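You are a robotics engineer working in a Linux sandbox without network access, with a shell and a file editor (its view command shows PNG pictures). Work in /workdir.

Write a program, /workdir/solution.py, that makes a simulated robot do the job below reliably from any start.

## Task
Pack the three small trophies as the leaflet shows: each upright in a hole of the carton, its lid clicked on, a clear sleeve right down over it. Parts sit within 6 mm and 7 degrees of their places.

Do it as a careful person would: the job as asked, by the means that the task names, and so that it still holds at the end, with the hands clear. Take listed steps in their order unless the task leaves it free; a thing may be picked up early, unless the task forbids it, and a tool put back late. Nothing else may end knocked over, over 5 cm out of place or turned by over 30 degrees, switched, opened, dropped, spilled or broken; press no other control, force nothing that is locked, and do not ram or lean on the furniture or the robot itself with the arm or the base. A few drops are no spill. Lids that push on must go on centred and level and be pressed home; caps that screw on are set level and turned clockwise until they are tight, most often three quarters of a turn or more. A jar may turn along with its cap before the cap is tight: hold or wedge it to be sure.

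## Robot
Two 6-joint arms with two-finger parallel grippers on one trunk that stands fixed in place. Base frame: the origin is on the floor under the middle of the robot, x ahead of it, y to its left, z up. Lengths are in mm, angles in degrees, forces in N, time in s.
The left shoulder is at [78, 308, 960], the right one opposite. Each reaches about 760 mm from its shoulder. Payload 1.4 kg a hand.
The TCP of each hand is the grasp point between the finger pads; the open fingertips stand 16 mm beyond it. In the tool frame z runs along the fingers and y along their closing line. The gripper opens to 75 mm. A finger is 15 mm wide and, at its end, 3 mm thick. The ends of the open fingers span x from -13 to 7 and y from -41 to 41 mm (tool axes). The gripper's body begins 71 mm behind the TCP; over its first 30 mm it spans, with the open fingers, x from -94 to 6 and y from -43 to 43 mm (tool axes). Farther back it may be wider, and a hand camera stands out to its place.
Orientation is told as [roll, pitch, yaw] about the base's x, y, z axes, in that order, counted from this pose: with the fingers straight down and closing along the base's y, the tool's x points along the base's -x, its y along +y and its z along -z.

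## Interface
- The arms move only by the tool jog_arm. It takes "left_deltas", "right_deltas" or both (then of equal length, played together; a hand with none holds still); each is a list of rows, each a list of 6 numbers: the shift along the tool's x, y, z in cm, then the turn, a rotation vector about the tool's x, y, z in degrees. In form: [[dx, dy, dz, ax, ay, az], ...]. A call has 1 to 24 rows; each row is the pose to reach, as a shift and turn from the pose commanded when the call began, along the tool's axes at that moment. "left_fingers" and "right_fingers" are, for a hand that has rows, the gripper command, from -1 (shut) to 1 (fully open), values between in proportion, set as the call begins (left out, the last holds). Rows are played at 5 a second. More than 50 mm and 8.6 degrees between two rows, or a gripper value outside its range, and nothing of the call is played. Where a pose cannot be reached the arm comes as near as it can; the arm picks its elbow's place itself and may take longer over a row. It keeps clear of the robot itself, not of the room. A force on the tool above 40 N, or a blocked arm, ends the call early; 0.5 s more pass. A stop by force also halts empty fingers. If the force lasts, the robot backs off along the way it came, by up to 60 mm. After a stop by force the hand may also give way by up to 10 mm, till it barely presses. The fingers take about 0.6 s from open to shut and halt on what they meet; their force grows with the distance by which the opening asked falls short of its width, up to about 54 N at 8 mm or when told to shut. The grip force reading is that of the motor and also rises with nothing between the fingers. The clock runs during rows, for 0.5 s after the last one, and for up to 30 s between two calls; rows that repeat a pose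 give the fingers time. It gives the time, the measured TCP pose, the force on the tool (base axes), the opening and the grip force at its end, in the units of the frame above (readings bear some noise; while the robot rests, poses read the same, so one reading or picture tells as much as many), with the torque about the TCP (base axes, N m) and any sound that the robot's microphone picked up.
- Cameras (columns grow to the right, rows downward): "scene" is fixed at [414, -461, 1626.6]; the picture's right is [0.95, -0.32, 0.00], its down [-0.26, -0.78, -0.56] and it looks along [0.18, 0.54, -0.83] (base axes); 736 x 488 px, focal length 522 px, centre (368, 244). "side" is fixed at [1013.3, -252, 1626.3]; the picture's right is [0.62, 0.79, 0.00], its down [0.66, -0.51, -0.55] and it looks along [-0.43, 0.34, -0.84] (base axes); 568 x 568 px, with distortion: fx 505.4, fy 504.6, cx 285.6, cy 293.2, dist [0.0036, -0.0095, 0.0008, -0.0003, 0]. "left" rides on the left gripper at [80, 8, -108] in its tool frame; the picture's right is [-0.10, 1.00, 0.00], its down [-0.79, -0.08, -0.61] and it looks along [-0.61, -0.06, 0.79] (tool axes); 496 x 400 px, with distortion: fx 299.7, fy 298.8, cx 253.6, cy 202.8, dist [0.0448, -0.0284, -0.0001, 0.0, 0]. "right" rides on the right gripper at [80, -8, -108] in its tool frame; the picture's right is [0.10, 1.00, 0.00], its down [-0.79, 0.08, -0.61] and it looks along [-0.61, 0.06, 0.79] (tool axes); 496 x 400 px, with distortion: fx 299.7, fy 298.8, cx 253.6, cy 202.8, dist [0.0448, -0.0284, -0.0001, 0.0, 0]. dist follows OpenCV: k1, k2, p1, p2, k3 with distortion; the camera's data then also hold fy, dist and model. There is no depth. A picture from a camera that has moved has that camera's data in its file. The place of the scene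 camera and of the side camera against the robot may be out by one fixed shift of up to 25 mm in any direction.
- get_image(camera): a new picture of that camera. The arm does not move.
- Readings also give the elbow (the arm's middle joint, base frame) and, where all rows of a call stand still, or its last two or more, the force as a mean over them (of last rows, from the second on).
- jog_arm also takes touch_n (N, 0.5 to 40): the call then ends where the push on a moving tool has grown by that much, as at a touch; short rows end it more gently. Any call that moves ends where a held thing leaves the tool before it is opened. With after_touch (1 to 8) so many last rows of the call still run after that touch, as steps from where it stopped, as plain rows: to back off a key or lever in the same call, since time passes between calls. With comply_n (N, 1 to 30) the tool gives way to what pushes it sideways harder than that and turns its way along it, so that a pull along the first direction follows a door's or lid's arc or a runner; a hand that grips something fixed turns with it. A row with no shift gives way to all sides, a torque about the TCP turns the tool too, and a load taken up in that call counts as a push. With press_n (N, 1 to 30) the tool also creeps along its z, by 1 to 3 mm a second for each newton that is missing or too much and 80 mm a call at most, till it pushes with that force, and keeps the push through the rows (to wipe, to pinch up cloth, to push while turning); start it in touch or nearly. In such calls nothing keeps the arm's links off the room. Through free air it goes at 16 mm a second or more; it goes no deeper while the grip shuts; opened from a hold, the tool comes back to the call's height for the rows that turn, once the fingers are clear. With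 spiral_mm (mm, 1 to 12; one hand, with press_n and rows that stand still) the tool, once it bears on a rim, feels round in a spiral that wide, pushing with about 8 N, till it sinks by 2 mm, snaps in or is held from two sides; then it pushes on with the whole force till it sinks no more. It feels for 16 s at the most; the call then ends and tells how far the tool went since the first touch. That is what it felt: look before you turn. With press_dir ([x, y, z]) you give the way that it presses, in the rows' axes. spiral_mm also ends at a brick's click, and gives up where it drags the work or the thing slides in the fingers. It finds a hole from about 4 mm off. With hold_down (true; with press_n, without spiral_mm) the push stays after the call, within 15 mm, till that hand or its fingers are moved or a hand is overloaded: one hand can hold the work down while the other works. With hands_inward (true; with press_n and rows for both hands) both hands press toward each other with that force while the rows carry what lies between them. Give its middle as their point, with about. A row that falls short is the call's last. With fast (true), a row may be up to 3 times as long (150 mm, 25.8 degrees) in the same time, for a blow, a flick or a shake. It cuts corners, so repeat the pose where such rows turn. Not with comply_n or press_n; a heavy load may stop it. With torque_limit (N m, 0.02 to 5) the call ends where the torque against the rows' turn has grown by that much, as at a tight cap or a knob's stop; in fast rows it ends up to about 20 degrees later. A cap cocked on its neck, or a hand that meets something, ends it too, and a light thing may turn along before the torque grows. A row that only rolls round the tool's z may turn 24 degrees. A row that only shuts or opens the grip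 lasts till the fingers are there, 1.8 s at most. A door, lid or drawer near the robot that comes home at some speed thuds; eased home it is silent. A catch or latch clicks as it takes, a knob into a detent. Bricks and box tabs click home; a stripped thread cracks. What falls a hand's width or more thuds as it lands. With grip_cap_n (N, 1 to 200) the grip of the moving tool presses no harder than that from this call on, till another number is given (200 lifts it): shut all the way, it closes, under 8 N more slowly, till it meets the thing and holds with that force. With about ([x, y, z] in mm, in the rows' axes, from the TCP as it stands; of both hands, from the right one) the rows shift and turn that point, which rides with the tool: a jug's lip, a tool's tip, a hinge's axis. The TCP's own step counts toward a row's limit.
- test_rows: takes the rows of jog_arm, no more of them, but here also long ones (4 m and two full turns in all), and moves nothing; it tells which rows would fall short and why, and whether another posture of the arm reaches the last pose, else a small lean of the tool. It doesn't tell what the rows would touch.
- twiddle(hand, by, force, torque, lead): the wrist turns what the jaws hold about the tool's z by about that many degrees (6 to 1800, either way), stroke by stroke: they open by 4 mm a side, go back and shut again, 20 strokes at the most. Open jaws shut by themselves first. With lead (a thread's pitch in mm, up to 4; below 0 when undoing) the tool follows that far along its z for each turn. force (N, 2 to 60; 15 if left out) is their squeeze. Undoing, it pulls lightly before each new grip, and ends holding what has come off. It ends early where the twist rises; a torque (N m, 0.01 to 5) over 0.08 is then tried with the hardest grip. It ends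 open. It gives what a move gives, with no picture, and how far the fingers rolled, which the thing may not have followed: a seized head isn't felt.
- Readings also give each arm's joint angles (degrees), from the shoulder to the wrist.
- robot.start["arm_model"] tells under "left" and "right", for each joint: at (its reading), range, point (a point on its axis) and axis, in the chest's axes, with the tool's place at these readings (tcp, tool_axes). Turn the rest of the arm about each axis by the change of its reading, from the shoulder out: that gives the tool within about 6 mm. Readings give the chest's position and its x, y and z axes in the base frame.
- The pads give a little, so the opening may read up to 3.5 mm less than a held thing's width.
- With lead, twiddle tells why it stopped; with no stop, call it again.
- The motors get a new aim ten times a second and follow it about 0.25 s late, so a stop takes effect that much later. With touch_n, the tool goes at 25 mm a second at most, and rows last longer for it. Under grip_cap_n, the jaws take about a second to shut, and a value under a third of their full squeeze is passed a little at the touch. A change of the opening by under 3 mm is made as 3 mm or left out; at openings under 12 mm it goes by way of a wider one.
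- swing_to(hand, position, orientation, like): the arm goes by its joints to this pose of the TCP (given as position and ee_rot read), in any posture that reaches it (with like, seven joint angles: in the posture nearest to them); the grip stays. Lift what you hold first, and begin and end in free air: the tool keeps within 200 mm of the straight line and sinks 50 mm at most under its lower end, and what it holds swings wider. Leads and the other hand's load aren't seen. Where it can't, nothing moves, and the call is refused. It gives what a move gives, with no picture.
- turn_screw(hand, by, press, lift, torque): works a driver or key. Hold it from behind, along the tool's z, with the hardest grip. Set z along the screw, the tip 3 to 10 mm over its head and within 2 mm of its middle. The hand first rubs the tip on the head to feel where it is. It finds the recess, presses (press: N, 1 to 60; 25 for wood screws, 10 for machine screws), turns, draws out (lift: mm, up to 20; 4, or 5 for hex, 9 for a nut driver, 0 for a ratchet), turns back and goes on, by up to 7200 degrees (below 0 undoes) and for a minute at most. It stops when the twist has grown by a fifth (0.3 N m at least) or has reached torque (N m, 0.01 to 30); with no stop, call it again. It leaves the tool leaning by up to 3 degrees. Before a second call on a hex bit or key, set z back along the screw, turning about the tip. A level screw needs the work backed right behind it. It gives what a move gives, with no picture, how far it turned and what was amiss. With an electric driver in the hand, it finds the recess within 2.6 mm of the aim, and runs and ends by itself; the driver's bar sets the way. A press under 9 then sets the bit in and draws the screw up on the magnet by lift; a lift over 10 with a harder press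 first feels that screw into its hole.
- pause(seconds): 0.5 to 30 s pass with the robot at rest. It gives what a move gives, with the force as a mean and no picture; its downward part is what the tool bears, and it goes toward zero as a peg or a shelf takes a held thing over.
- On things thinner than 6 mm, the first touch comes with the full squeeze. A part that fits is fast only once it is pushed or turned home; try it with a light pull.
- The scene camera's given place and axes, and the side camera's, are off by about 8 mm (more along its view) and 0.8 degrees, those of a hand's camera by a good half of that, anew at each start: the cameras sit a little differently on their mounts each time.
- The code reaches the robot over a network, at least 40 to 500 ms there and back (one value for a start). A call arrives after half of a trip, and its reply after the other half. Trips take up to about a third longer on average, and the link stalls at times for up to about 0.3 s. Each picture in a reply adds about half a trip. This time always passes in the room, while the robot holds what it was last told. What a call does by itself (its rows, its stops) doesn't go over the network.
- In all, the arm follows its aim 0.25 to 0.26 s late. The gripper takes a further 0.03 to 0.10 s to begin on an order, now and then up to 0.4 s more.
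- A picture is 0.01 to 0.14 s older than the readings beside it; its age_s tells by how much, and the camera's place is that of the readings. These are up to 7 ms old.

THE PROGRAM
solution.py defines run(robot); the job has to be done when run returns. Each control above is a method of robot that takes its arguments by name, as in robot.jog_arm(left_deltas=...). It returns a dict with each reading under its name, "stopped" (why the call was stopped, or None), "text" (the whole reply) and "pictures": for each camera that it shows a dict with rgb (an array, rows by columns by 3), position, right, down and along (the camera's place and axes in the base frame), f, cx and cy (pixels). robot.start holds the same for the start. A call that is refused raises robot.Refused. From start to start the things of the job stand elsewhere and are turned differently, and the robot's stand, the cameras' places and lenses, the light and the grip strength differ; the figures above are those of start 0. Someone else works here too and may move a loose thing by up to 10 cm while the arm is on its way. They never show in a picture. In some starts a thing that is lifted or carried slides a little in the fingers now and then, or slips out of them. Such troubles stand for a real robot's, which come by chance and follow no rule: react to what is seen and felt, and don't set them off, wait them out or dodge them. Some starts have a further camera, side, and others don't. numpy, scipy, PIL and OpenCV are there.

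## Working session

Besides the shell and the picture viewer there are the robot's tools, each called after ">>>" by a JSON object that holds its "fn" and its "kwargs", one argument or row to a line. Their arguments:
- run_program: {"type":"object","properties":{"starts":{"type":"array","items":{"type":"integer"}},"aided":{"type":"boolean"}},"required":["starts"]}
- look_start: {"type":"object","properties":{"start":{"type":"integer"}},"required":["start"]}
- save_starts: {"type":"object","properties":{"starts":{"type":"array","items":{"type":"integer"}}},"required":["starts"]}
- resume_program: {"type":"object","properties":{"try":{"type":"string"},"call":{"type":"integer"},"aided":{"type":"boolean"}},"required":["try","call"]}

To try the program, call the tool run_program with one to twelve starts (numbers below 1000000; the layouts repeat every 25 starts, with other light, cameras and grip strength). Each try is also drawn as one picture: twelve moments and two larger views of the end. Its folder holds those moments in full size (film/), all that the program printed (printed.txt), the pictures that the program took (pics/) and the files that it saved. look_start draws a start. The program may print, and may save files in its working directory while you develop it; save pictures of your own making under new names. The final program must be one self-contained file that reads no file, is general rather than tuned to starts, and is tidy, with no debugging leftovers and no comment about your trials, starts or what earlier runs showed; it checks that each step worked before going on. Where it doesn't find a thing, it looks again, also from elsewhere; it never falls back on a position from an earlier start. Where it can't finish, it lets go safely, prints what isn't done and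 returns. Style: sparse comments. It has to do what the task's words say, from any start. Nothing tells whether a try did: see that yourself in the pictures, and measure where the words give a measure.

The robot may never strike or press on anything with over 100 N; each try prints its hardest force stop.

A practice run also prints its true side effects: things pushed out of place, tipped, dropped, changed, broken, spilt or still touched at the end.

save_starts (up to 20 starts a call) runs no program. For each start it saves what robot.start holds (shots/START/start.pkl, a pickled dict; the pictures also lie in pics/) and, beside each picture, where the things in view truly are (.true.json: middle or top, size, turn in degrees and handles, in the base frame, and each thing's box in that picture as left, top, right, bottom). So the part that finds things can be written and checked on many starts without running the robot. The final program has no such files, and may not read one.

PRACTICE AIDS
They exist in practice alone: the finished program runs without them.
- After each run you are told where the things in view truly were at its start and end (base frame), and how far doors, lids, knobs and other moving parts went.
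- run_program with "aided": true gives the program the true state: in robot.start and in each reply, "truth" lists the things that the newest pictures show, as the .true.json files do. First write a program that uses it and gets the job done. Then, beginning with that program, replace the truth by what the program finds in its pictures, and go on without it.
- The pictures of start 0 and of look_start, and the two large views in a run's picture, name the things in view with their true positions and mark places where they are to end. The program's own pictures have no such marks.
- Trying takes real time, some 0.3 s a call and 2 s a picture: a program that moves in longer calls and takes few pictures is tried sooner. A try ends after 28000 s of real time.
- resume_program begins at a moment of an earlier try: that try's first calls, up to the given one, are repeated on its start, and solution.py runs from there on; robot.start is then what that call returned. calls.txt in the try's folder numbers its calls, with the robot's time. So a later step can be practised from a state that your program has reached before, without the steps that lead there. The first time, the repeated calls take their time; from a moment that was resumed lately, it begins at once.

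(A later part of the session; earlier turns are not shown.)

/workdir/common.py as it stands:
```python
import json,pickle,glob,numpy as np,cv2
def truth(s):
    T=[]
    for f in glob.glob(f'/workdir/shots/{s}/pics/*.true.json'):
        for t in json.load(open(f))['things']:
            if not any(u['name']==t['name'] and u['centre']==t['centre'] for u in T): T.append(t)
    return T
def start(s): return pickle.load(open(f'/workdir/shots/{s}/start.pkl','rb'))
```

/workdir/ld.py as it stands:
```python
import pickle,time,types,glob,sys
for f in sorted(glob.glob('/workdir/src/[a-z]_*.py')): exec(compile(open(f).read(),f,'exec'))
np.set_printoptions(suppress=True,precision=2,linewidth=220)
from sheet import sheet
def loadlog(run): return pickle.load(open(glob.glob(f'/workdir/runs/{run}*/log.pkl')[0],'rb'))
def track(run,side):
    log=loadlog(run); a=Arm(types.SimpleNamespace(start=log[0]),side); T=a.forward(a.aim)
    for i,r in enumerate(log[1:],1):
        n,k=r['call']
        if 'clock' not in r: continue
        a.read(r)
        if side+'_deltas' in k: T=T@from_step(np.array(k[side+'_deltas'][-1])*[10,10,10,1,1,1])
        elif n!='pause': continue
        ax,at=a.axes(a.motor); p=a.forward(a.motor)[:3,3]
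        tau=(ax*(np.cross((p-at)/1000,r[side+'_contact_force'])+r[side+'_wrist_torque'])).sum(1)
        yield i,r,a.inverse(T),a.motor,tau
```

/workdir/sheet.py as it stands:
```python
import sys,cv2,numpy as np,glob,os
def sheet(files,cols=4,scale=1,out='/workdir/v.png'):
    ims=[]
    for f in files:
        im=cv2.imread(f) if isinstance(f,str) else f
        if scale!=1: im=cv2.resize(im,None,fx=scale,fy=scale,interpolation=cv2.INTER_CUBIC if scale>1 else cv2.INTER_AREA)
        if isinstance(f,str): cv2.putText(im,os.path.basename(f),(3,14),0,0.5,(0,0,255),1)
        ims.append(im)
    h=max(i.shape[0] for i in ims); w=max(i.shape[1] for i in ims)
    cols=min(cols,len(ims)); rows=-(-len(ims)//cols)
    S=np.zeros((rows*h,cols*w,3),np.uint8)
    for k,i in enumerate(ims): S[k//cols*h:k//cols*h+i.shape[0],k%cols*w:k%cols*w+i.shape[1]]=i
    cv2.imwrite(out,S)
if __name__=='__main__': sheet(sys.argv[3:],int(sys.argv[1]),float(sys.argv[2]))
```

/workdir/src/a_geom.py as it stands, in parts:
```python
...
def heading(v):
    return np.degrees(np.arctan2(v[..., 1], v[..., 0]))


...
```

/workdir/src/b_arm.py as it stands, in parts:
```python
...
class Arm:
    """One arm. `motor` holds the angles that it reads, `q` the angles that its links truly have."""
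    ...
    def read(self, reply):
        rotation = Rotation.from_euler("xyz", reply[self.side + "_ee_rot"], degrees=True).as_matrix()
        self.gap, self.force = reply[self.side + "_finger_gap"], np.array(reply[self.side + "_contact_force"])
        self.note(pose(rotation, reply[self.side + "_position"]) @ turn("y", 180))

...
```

View /workdir/v.png

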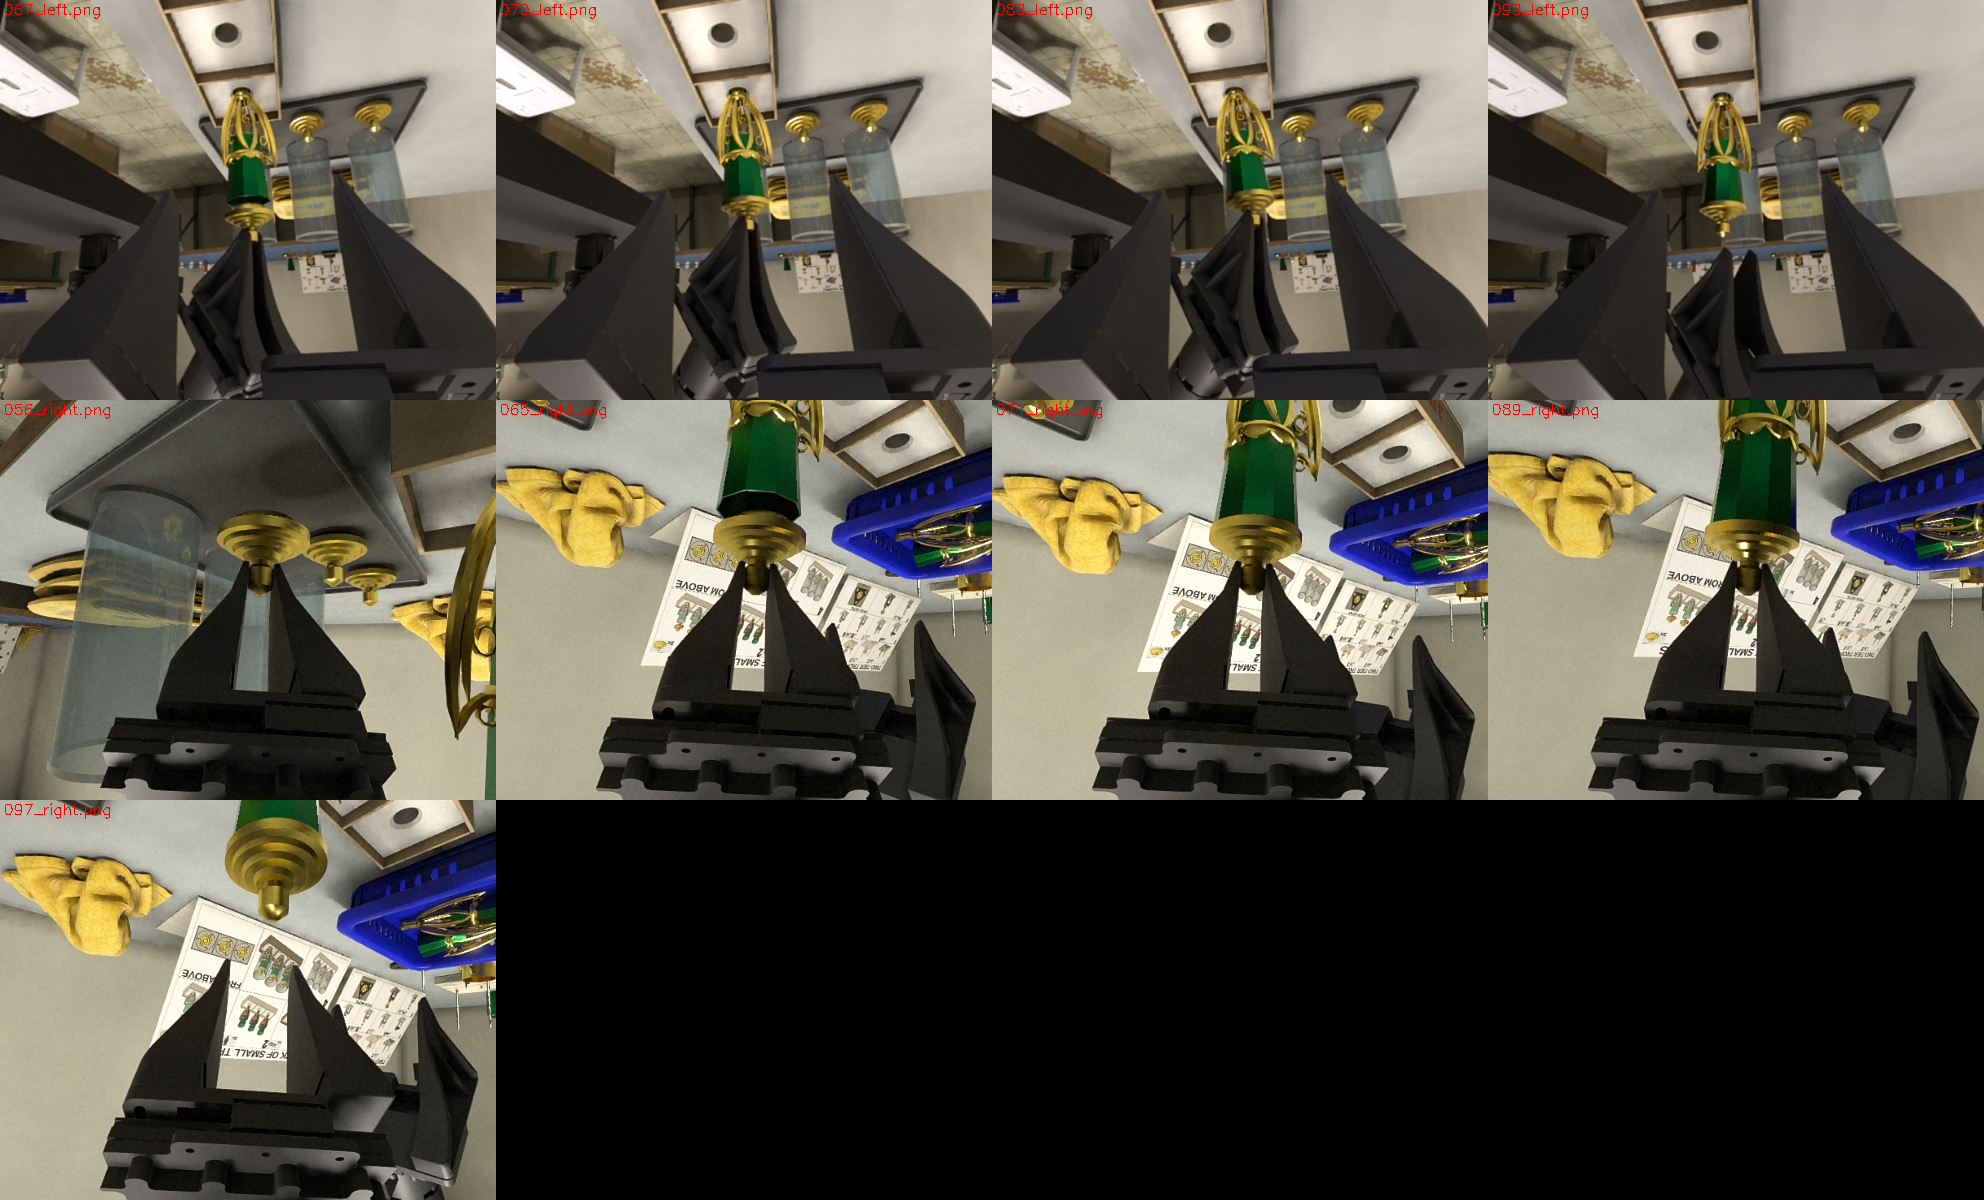

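```bash
cd /workdir && python3 sheet.py 4 1 runs/014_start13/pics/0{08_left,11_left,13_right,17_right,19_right,23_left,24_right,28_right,33_left,35_left}.png runs/016_start13/pics/1{34_right,42_right,43_left,51_left,55_right,56_left}.png
```

```text
(no output)
```

View /workdir/v.png

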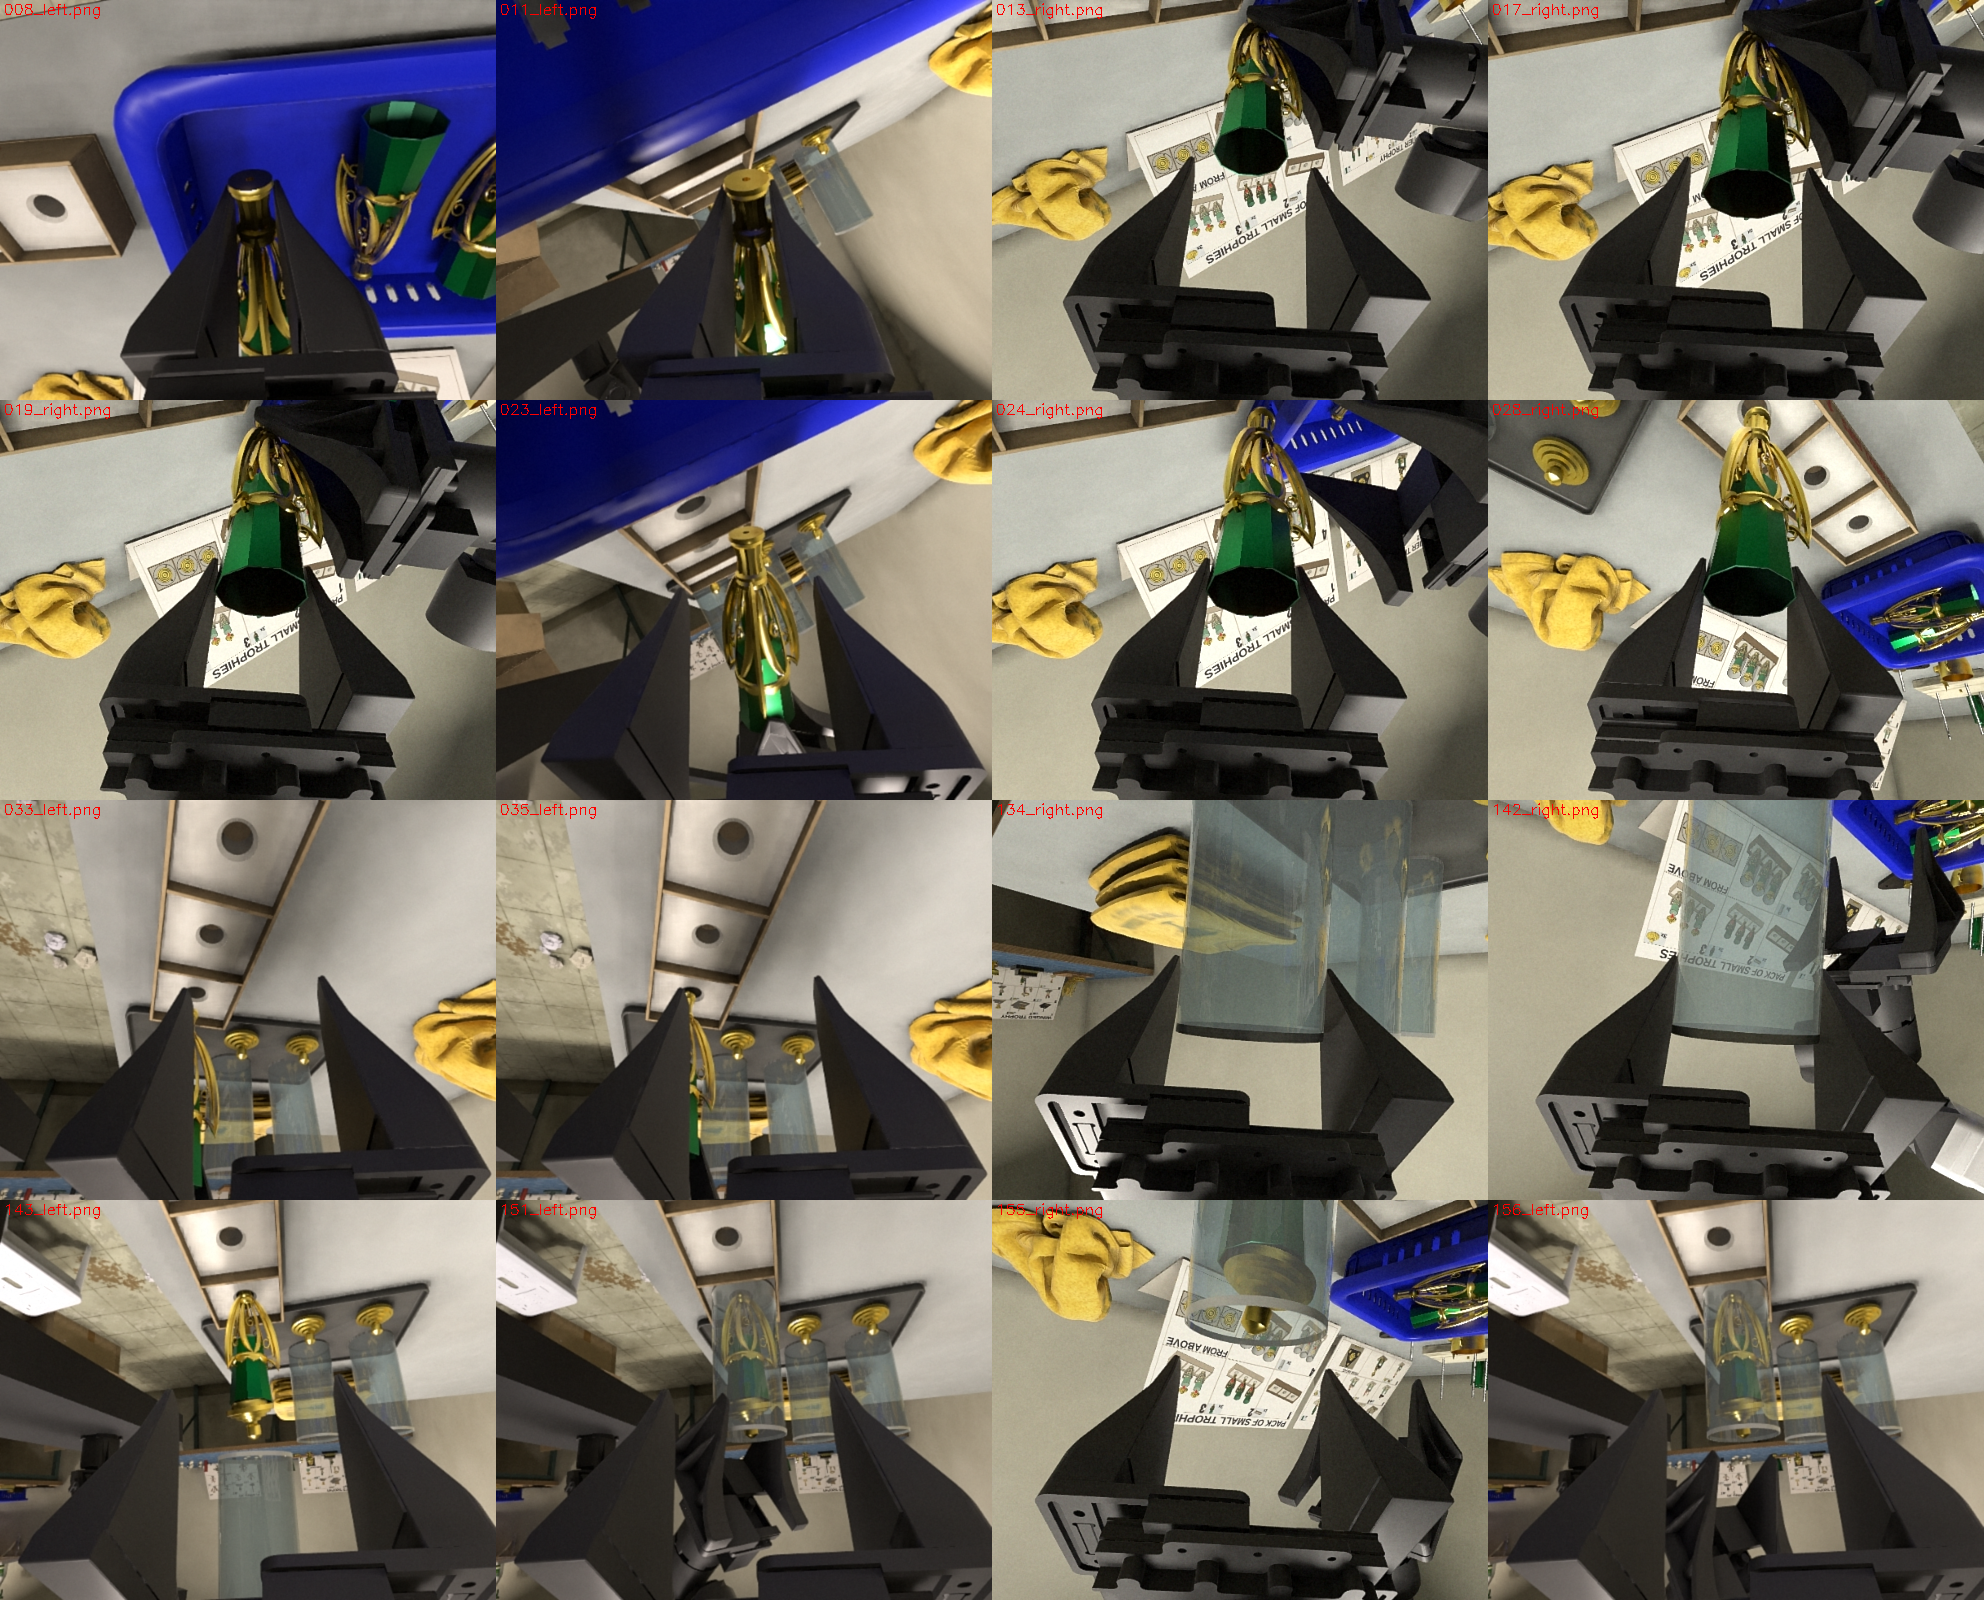

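```bash
cd /workdir && python3 -c "
import cv2,numpy as np
from sheet import sheet
def c(f,x,y,w=130,h=160,g=.6):
    im=cv2.imread('runs/'+f+'.png')[y:y+h,x:x+w]; return (255*(im/255.)**g).astype(np.uint8)
sheet([c('014_start13/pics/008_left',330,90,h=200),c('014_start13/pics/017_right',200,20,h=200),c('014_start13/pics/023_left',190,120,h=200),c('014_start13/pics/028_right',200,10,h=210),c('017_start13/pics/065_right',205,0,h=200),c('017_start13/pics/097_right',212,0,h=200)],3,4)"
```

```text
(no output)
```

View /workdir/v.png

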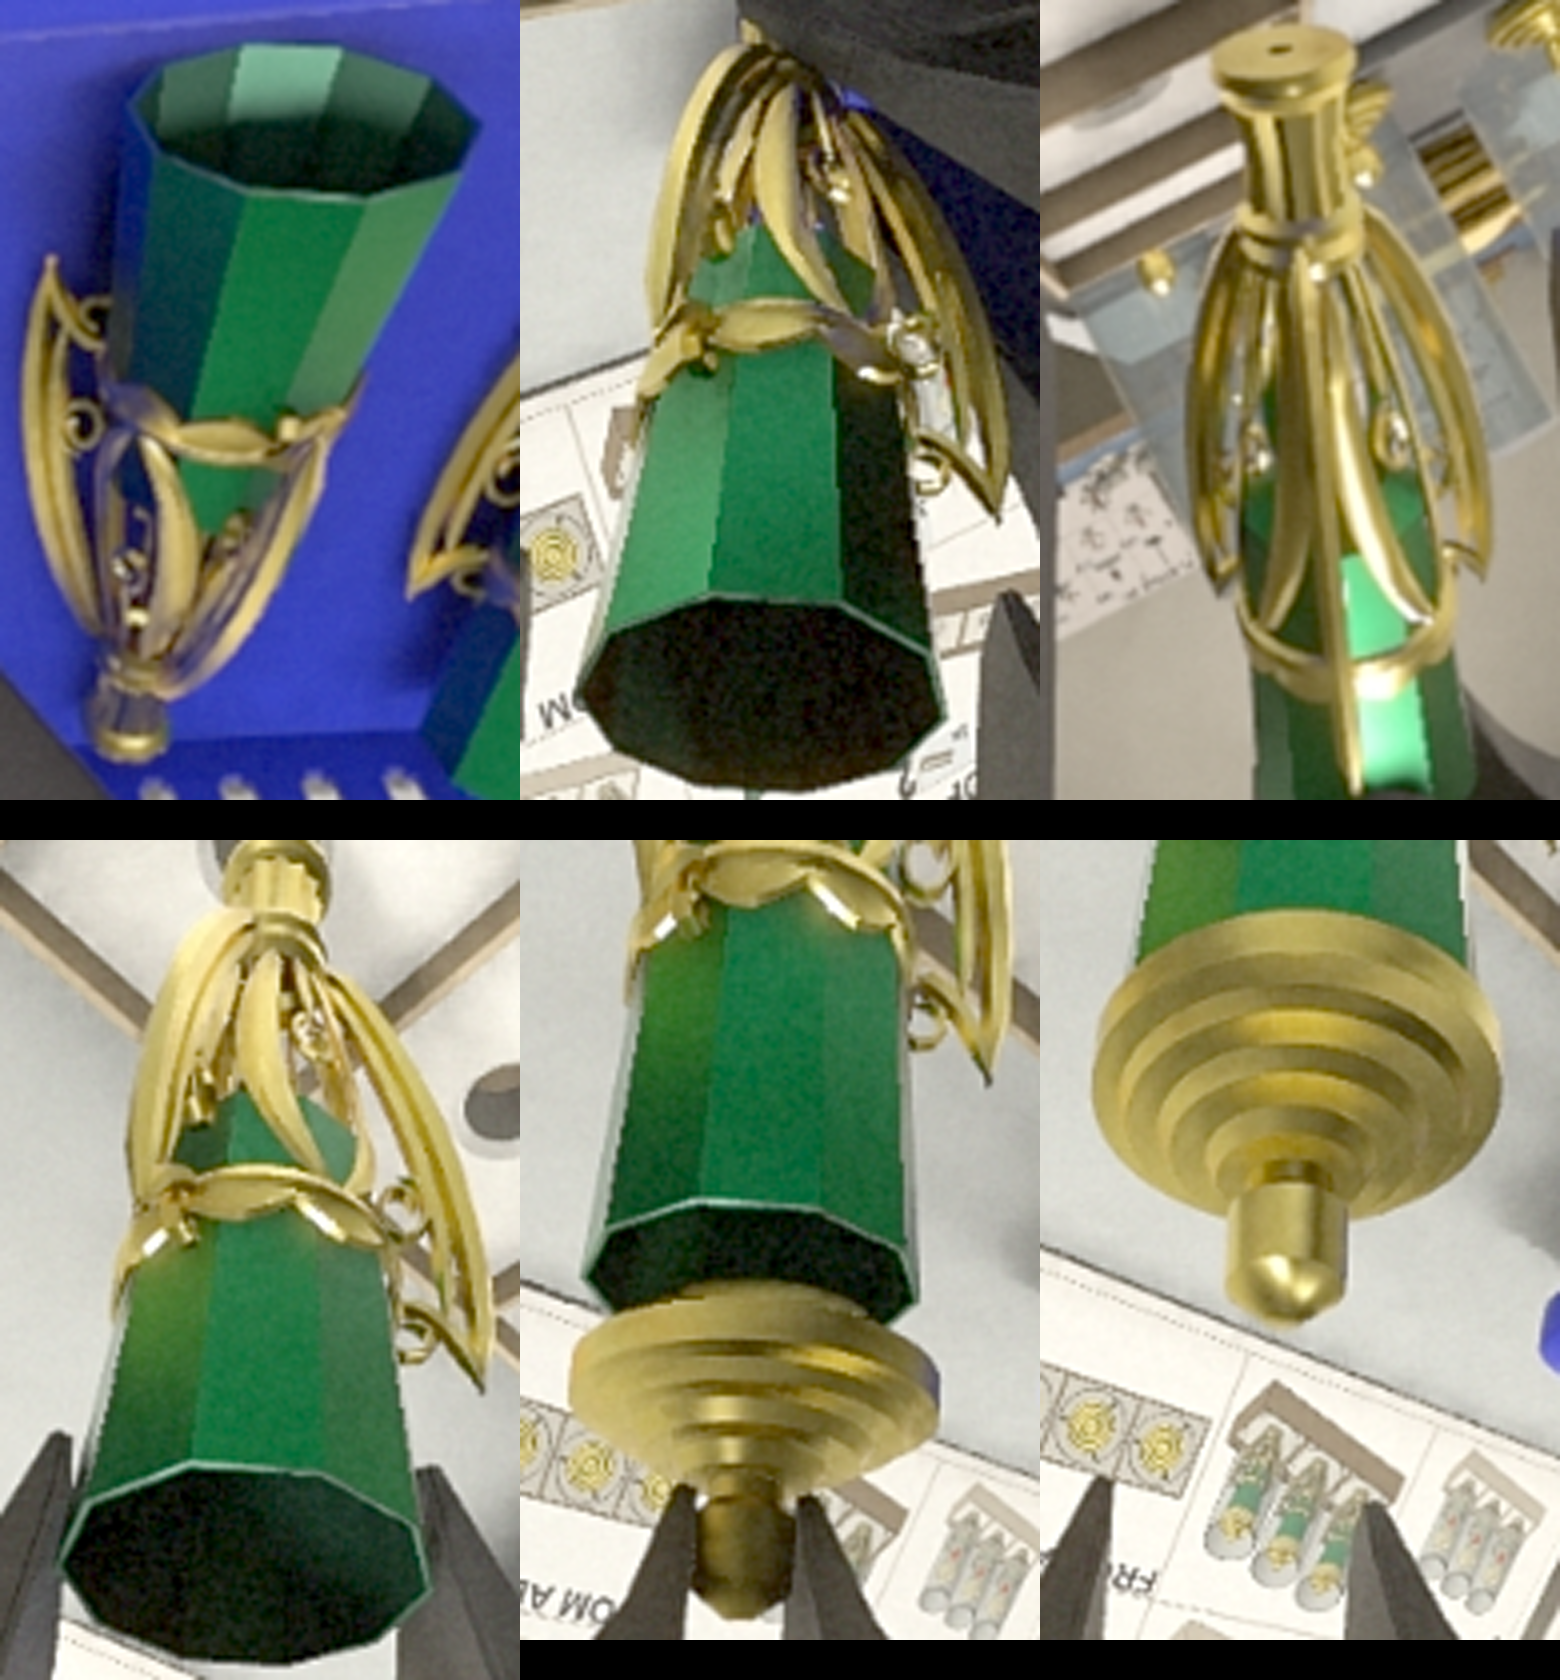

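```bash
cd /workdir && cat > t2.py <<'EOF'
exec(open('ld.py').read())
from common import *
import collections
D=collections.defaultdict(list); Q=[]
for s in range(100):
    for t in truth(s):
        c=t.get('centre'); 
        if c is None: continue
        D[t['name']].append([*c,c[2]+t['size'][2]/2 if t.get('size') else 0,heading(np.array(c[:2])-[58,308]),norm(np.array(c[:2])-[58,308]),heading(np.array(c[:2])-[58,-308]),norm(np.array(c[:2])-[58,-308])])
    st=start(s); rb=types.SimpleNamespace(start=st); Q.append(np.r_[Arm(rb,'left').motor,Arm(rb,'right').motor,st['left_position'],st['right_position']])
for k,v in D.items(): v=np.array(v); print(k,len(v),v.min(0).round(),v.max(0).round())
Q=np.array(Q); print(Q.min(0),Q.max(0),sep='\n'); a=Arm(rb,'left'); print(a.limits,a.base,Arm(rb,'right').limits)
sheet([f'shots/{s}/pics/000_scene.png' for s in (1,2,34,22,17,64)],3,.85)
EOF
python3 t2.py
```

```text
three-cell carton 100 [ 311. -123.  750.  769.  -45.  339.   21.  438.] [585. 336. 768. 787.   4. 652.  59. 753.]
small trophy 300 [187. 103. 760. 834. -22. 254.  39. 607.] [631. 627. 778. 852.  68. 580.  82. 944.]
clear sleeve 300 [ 274. -434.  815.  895.  -67.  557.  -13.  239.] [806. 205. 833. 913.  -9. 973.  37. 877.]
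small lid 300 [ 275. -342.  754.  773.  -63.  473.   -3.  292.] [772. 262. 772. 791.  -4. 911.  44. 861.]
champion plate 75 [ 24. 420. 766. 781.  14. 316.  56. 841.] [576. 644. 784. 799.  96. 537.  92. 975.]
slotted block 74 [ 24. 420. 745. 760.  14. 316.  56. 841.] [576. 644. 764. 778.  96. 537.  92. 975.]
small crate 91 [240. 184. 761. 791. -14. 272.  43. 676.] [618. 564. 779. 809.  55. 560.  78. 891.]
two-handled cup 72 [105. 400. 767. 803.  10. 389.  50. 872.] [ 674.  703.  785.  821.   83.  628.   87. 1020.]
sleeve tray 88 [ 371. -378.  737.  743.  -57.  557.   -8.  349.] [686. 161. 755. 761. -14. 874.  39. 747.]
knobbed lid 45 [-38. 537. 750. 769.  25. 438.  58. 963.] [ 613.  750.  768.  787.  102.  612.   95. 1092.]
upper deck 3 [184. 566. 774. 812.  30. 514.  63. 981.] [ 503.  808.  781.  818.   76.  516.   84. 1123.]
folded yellow t-shirt 70 [ 366. -617.  741.  752.  -69.  790.  -34.  354.] [ 693. -390.  801.  812.  -51. 1039.  -12.  657.]
ringed riser 3 [ 464.  687.  757.  772.   41.  555.   66. 1075.] [ 498.  759.  758.  773.   47.  616.   69. 1146.]
[ -47.2     3.4    63.24   69.71   89.6   -47.2   -27.17  -12.52   61.73   69.98   89.59  -27.07  210.8   -24.3   951.8   225.6  -441.3   955.8 ]
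[  51.74   32.69  103.8    86.1    91.04   51.54   50.69   31.5   115.01   88.39   90.76   50.59  339.9   513.6  1022.9   359.6    14.2  1032.6 ]
[[-148.  173.]
 [ -88.  118.]
 [   2.  175.]
 [ -88.   88.]
 [   2.  178.]
 [-118.  118.]] [ 60. 300. 960.] [[-148.  173.]
 [ -88.  118.]
 [   2.  175.]
 [ -88.   88.]
 [   2.  178.]
 [-118.  118.]]
```

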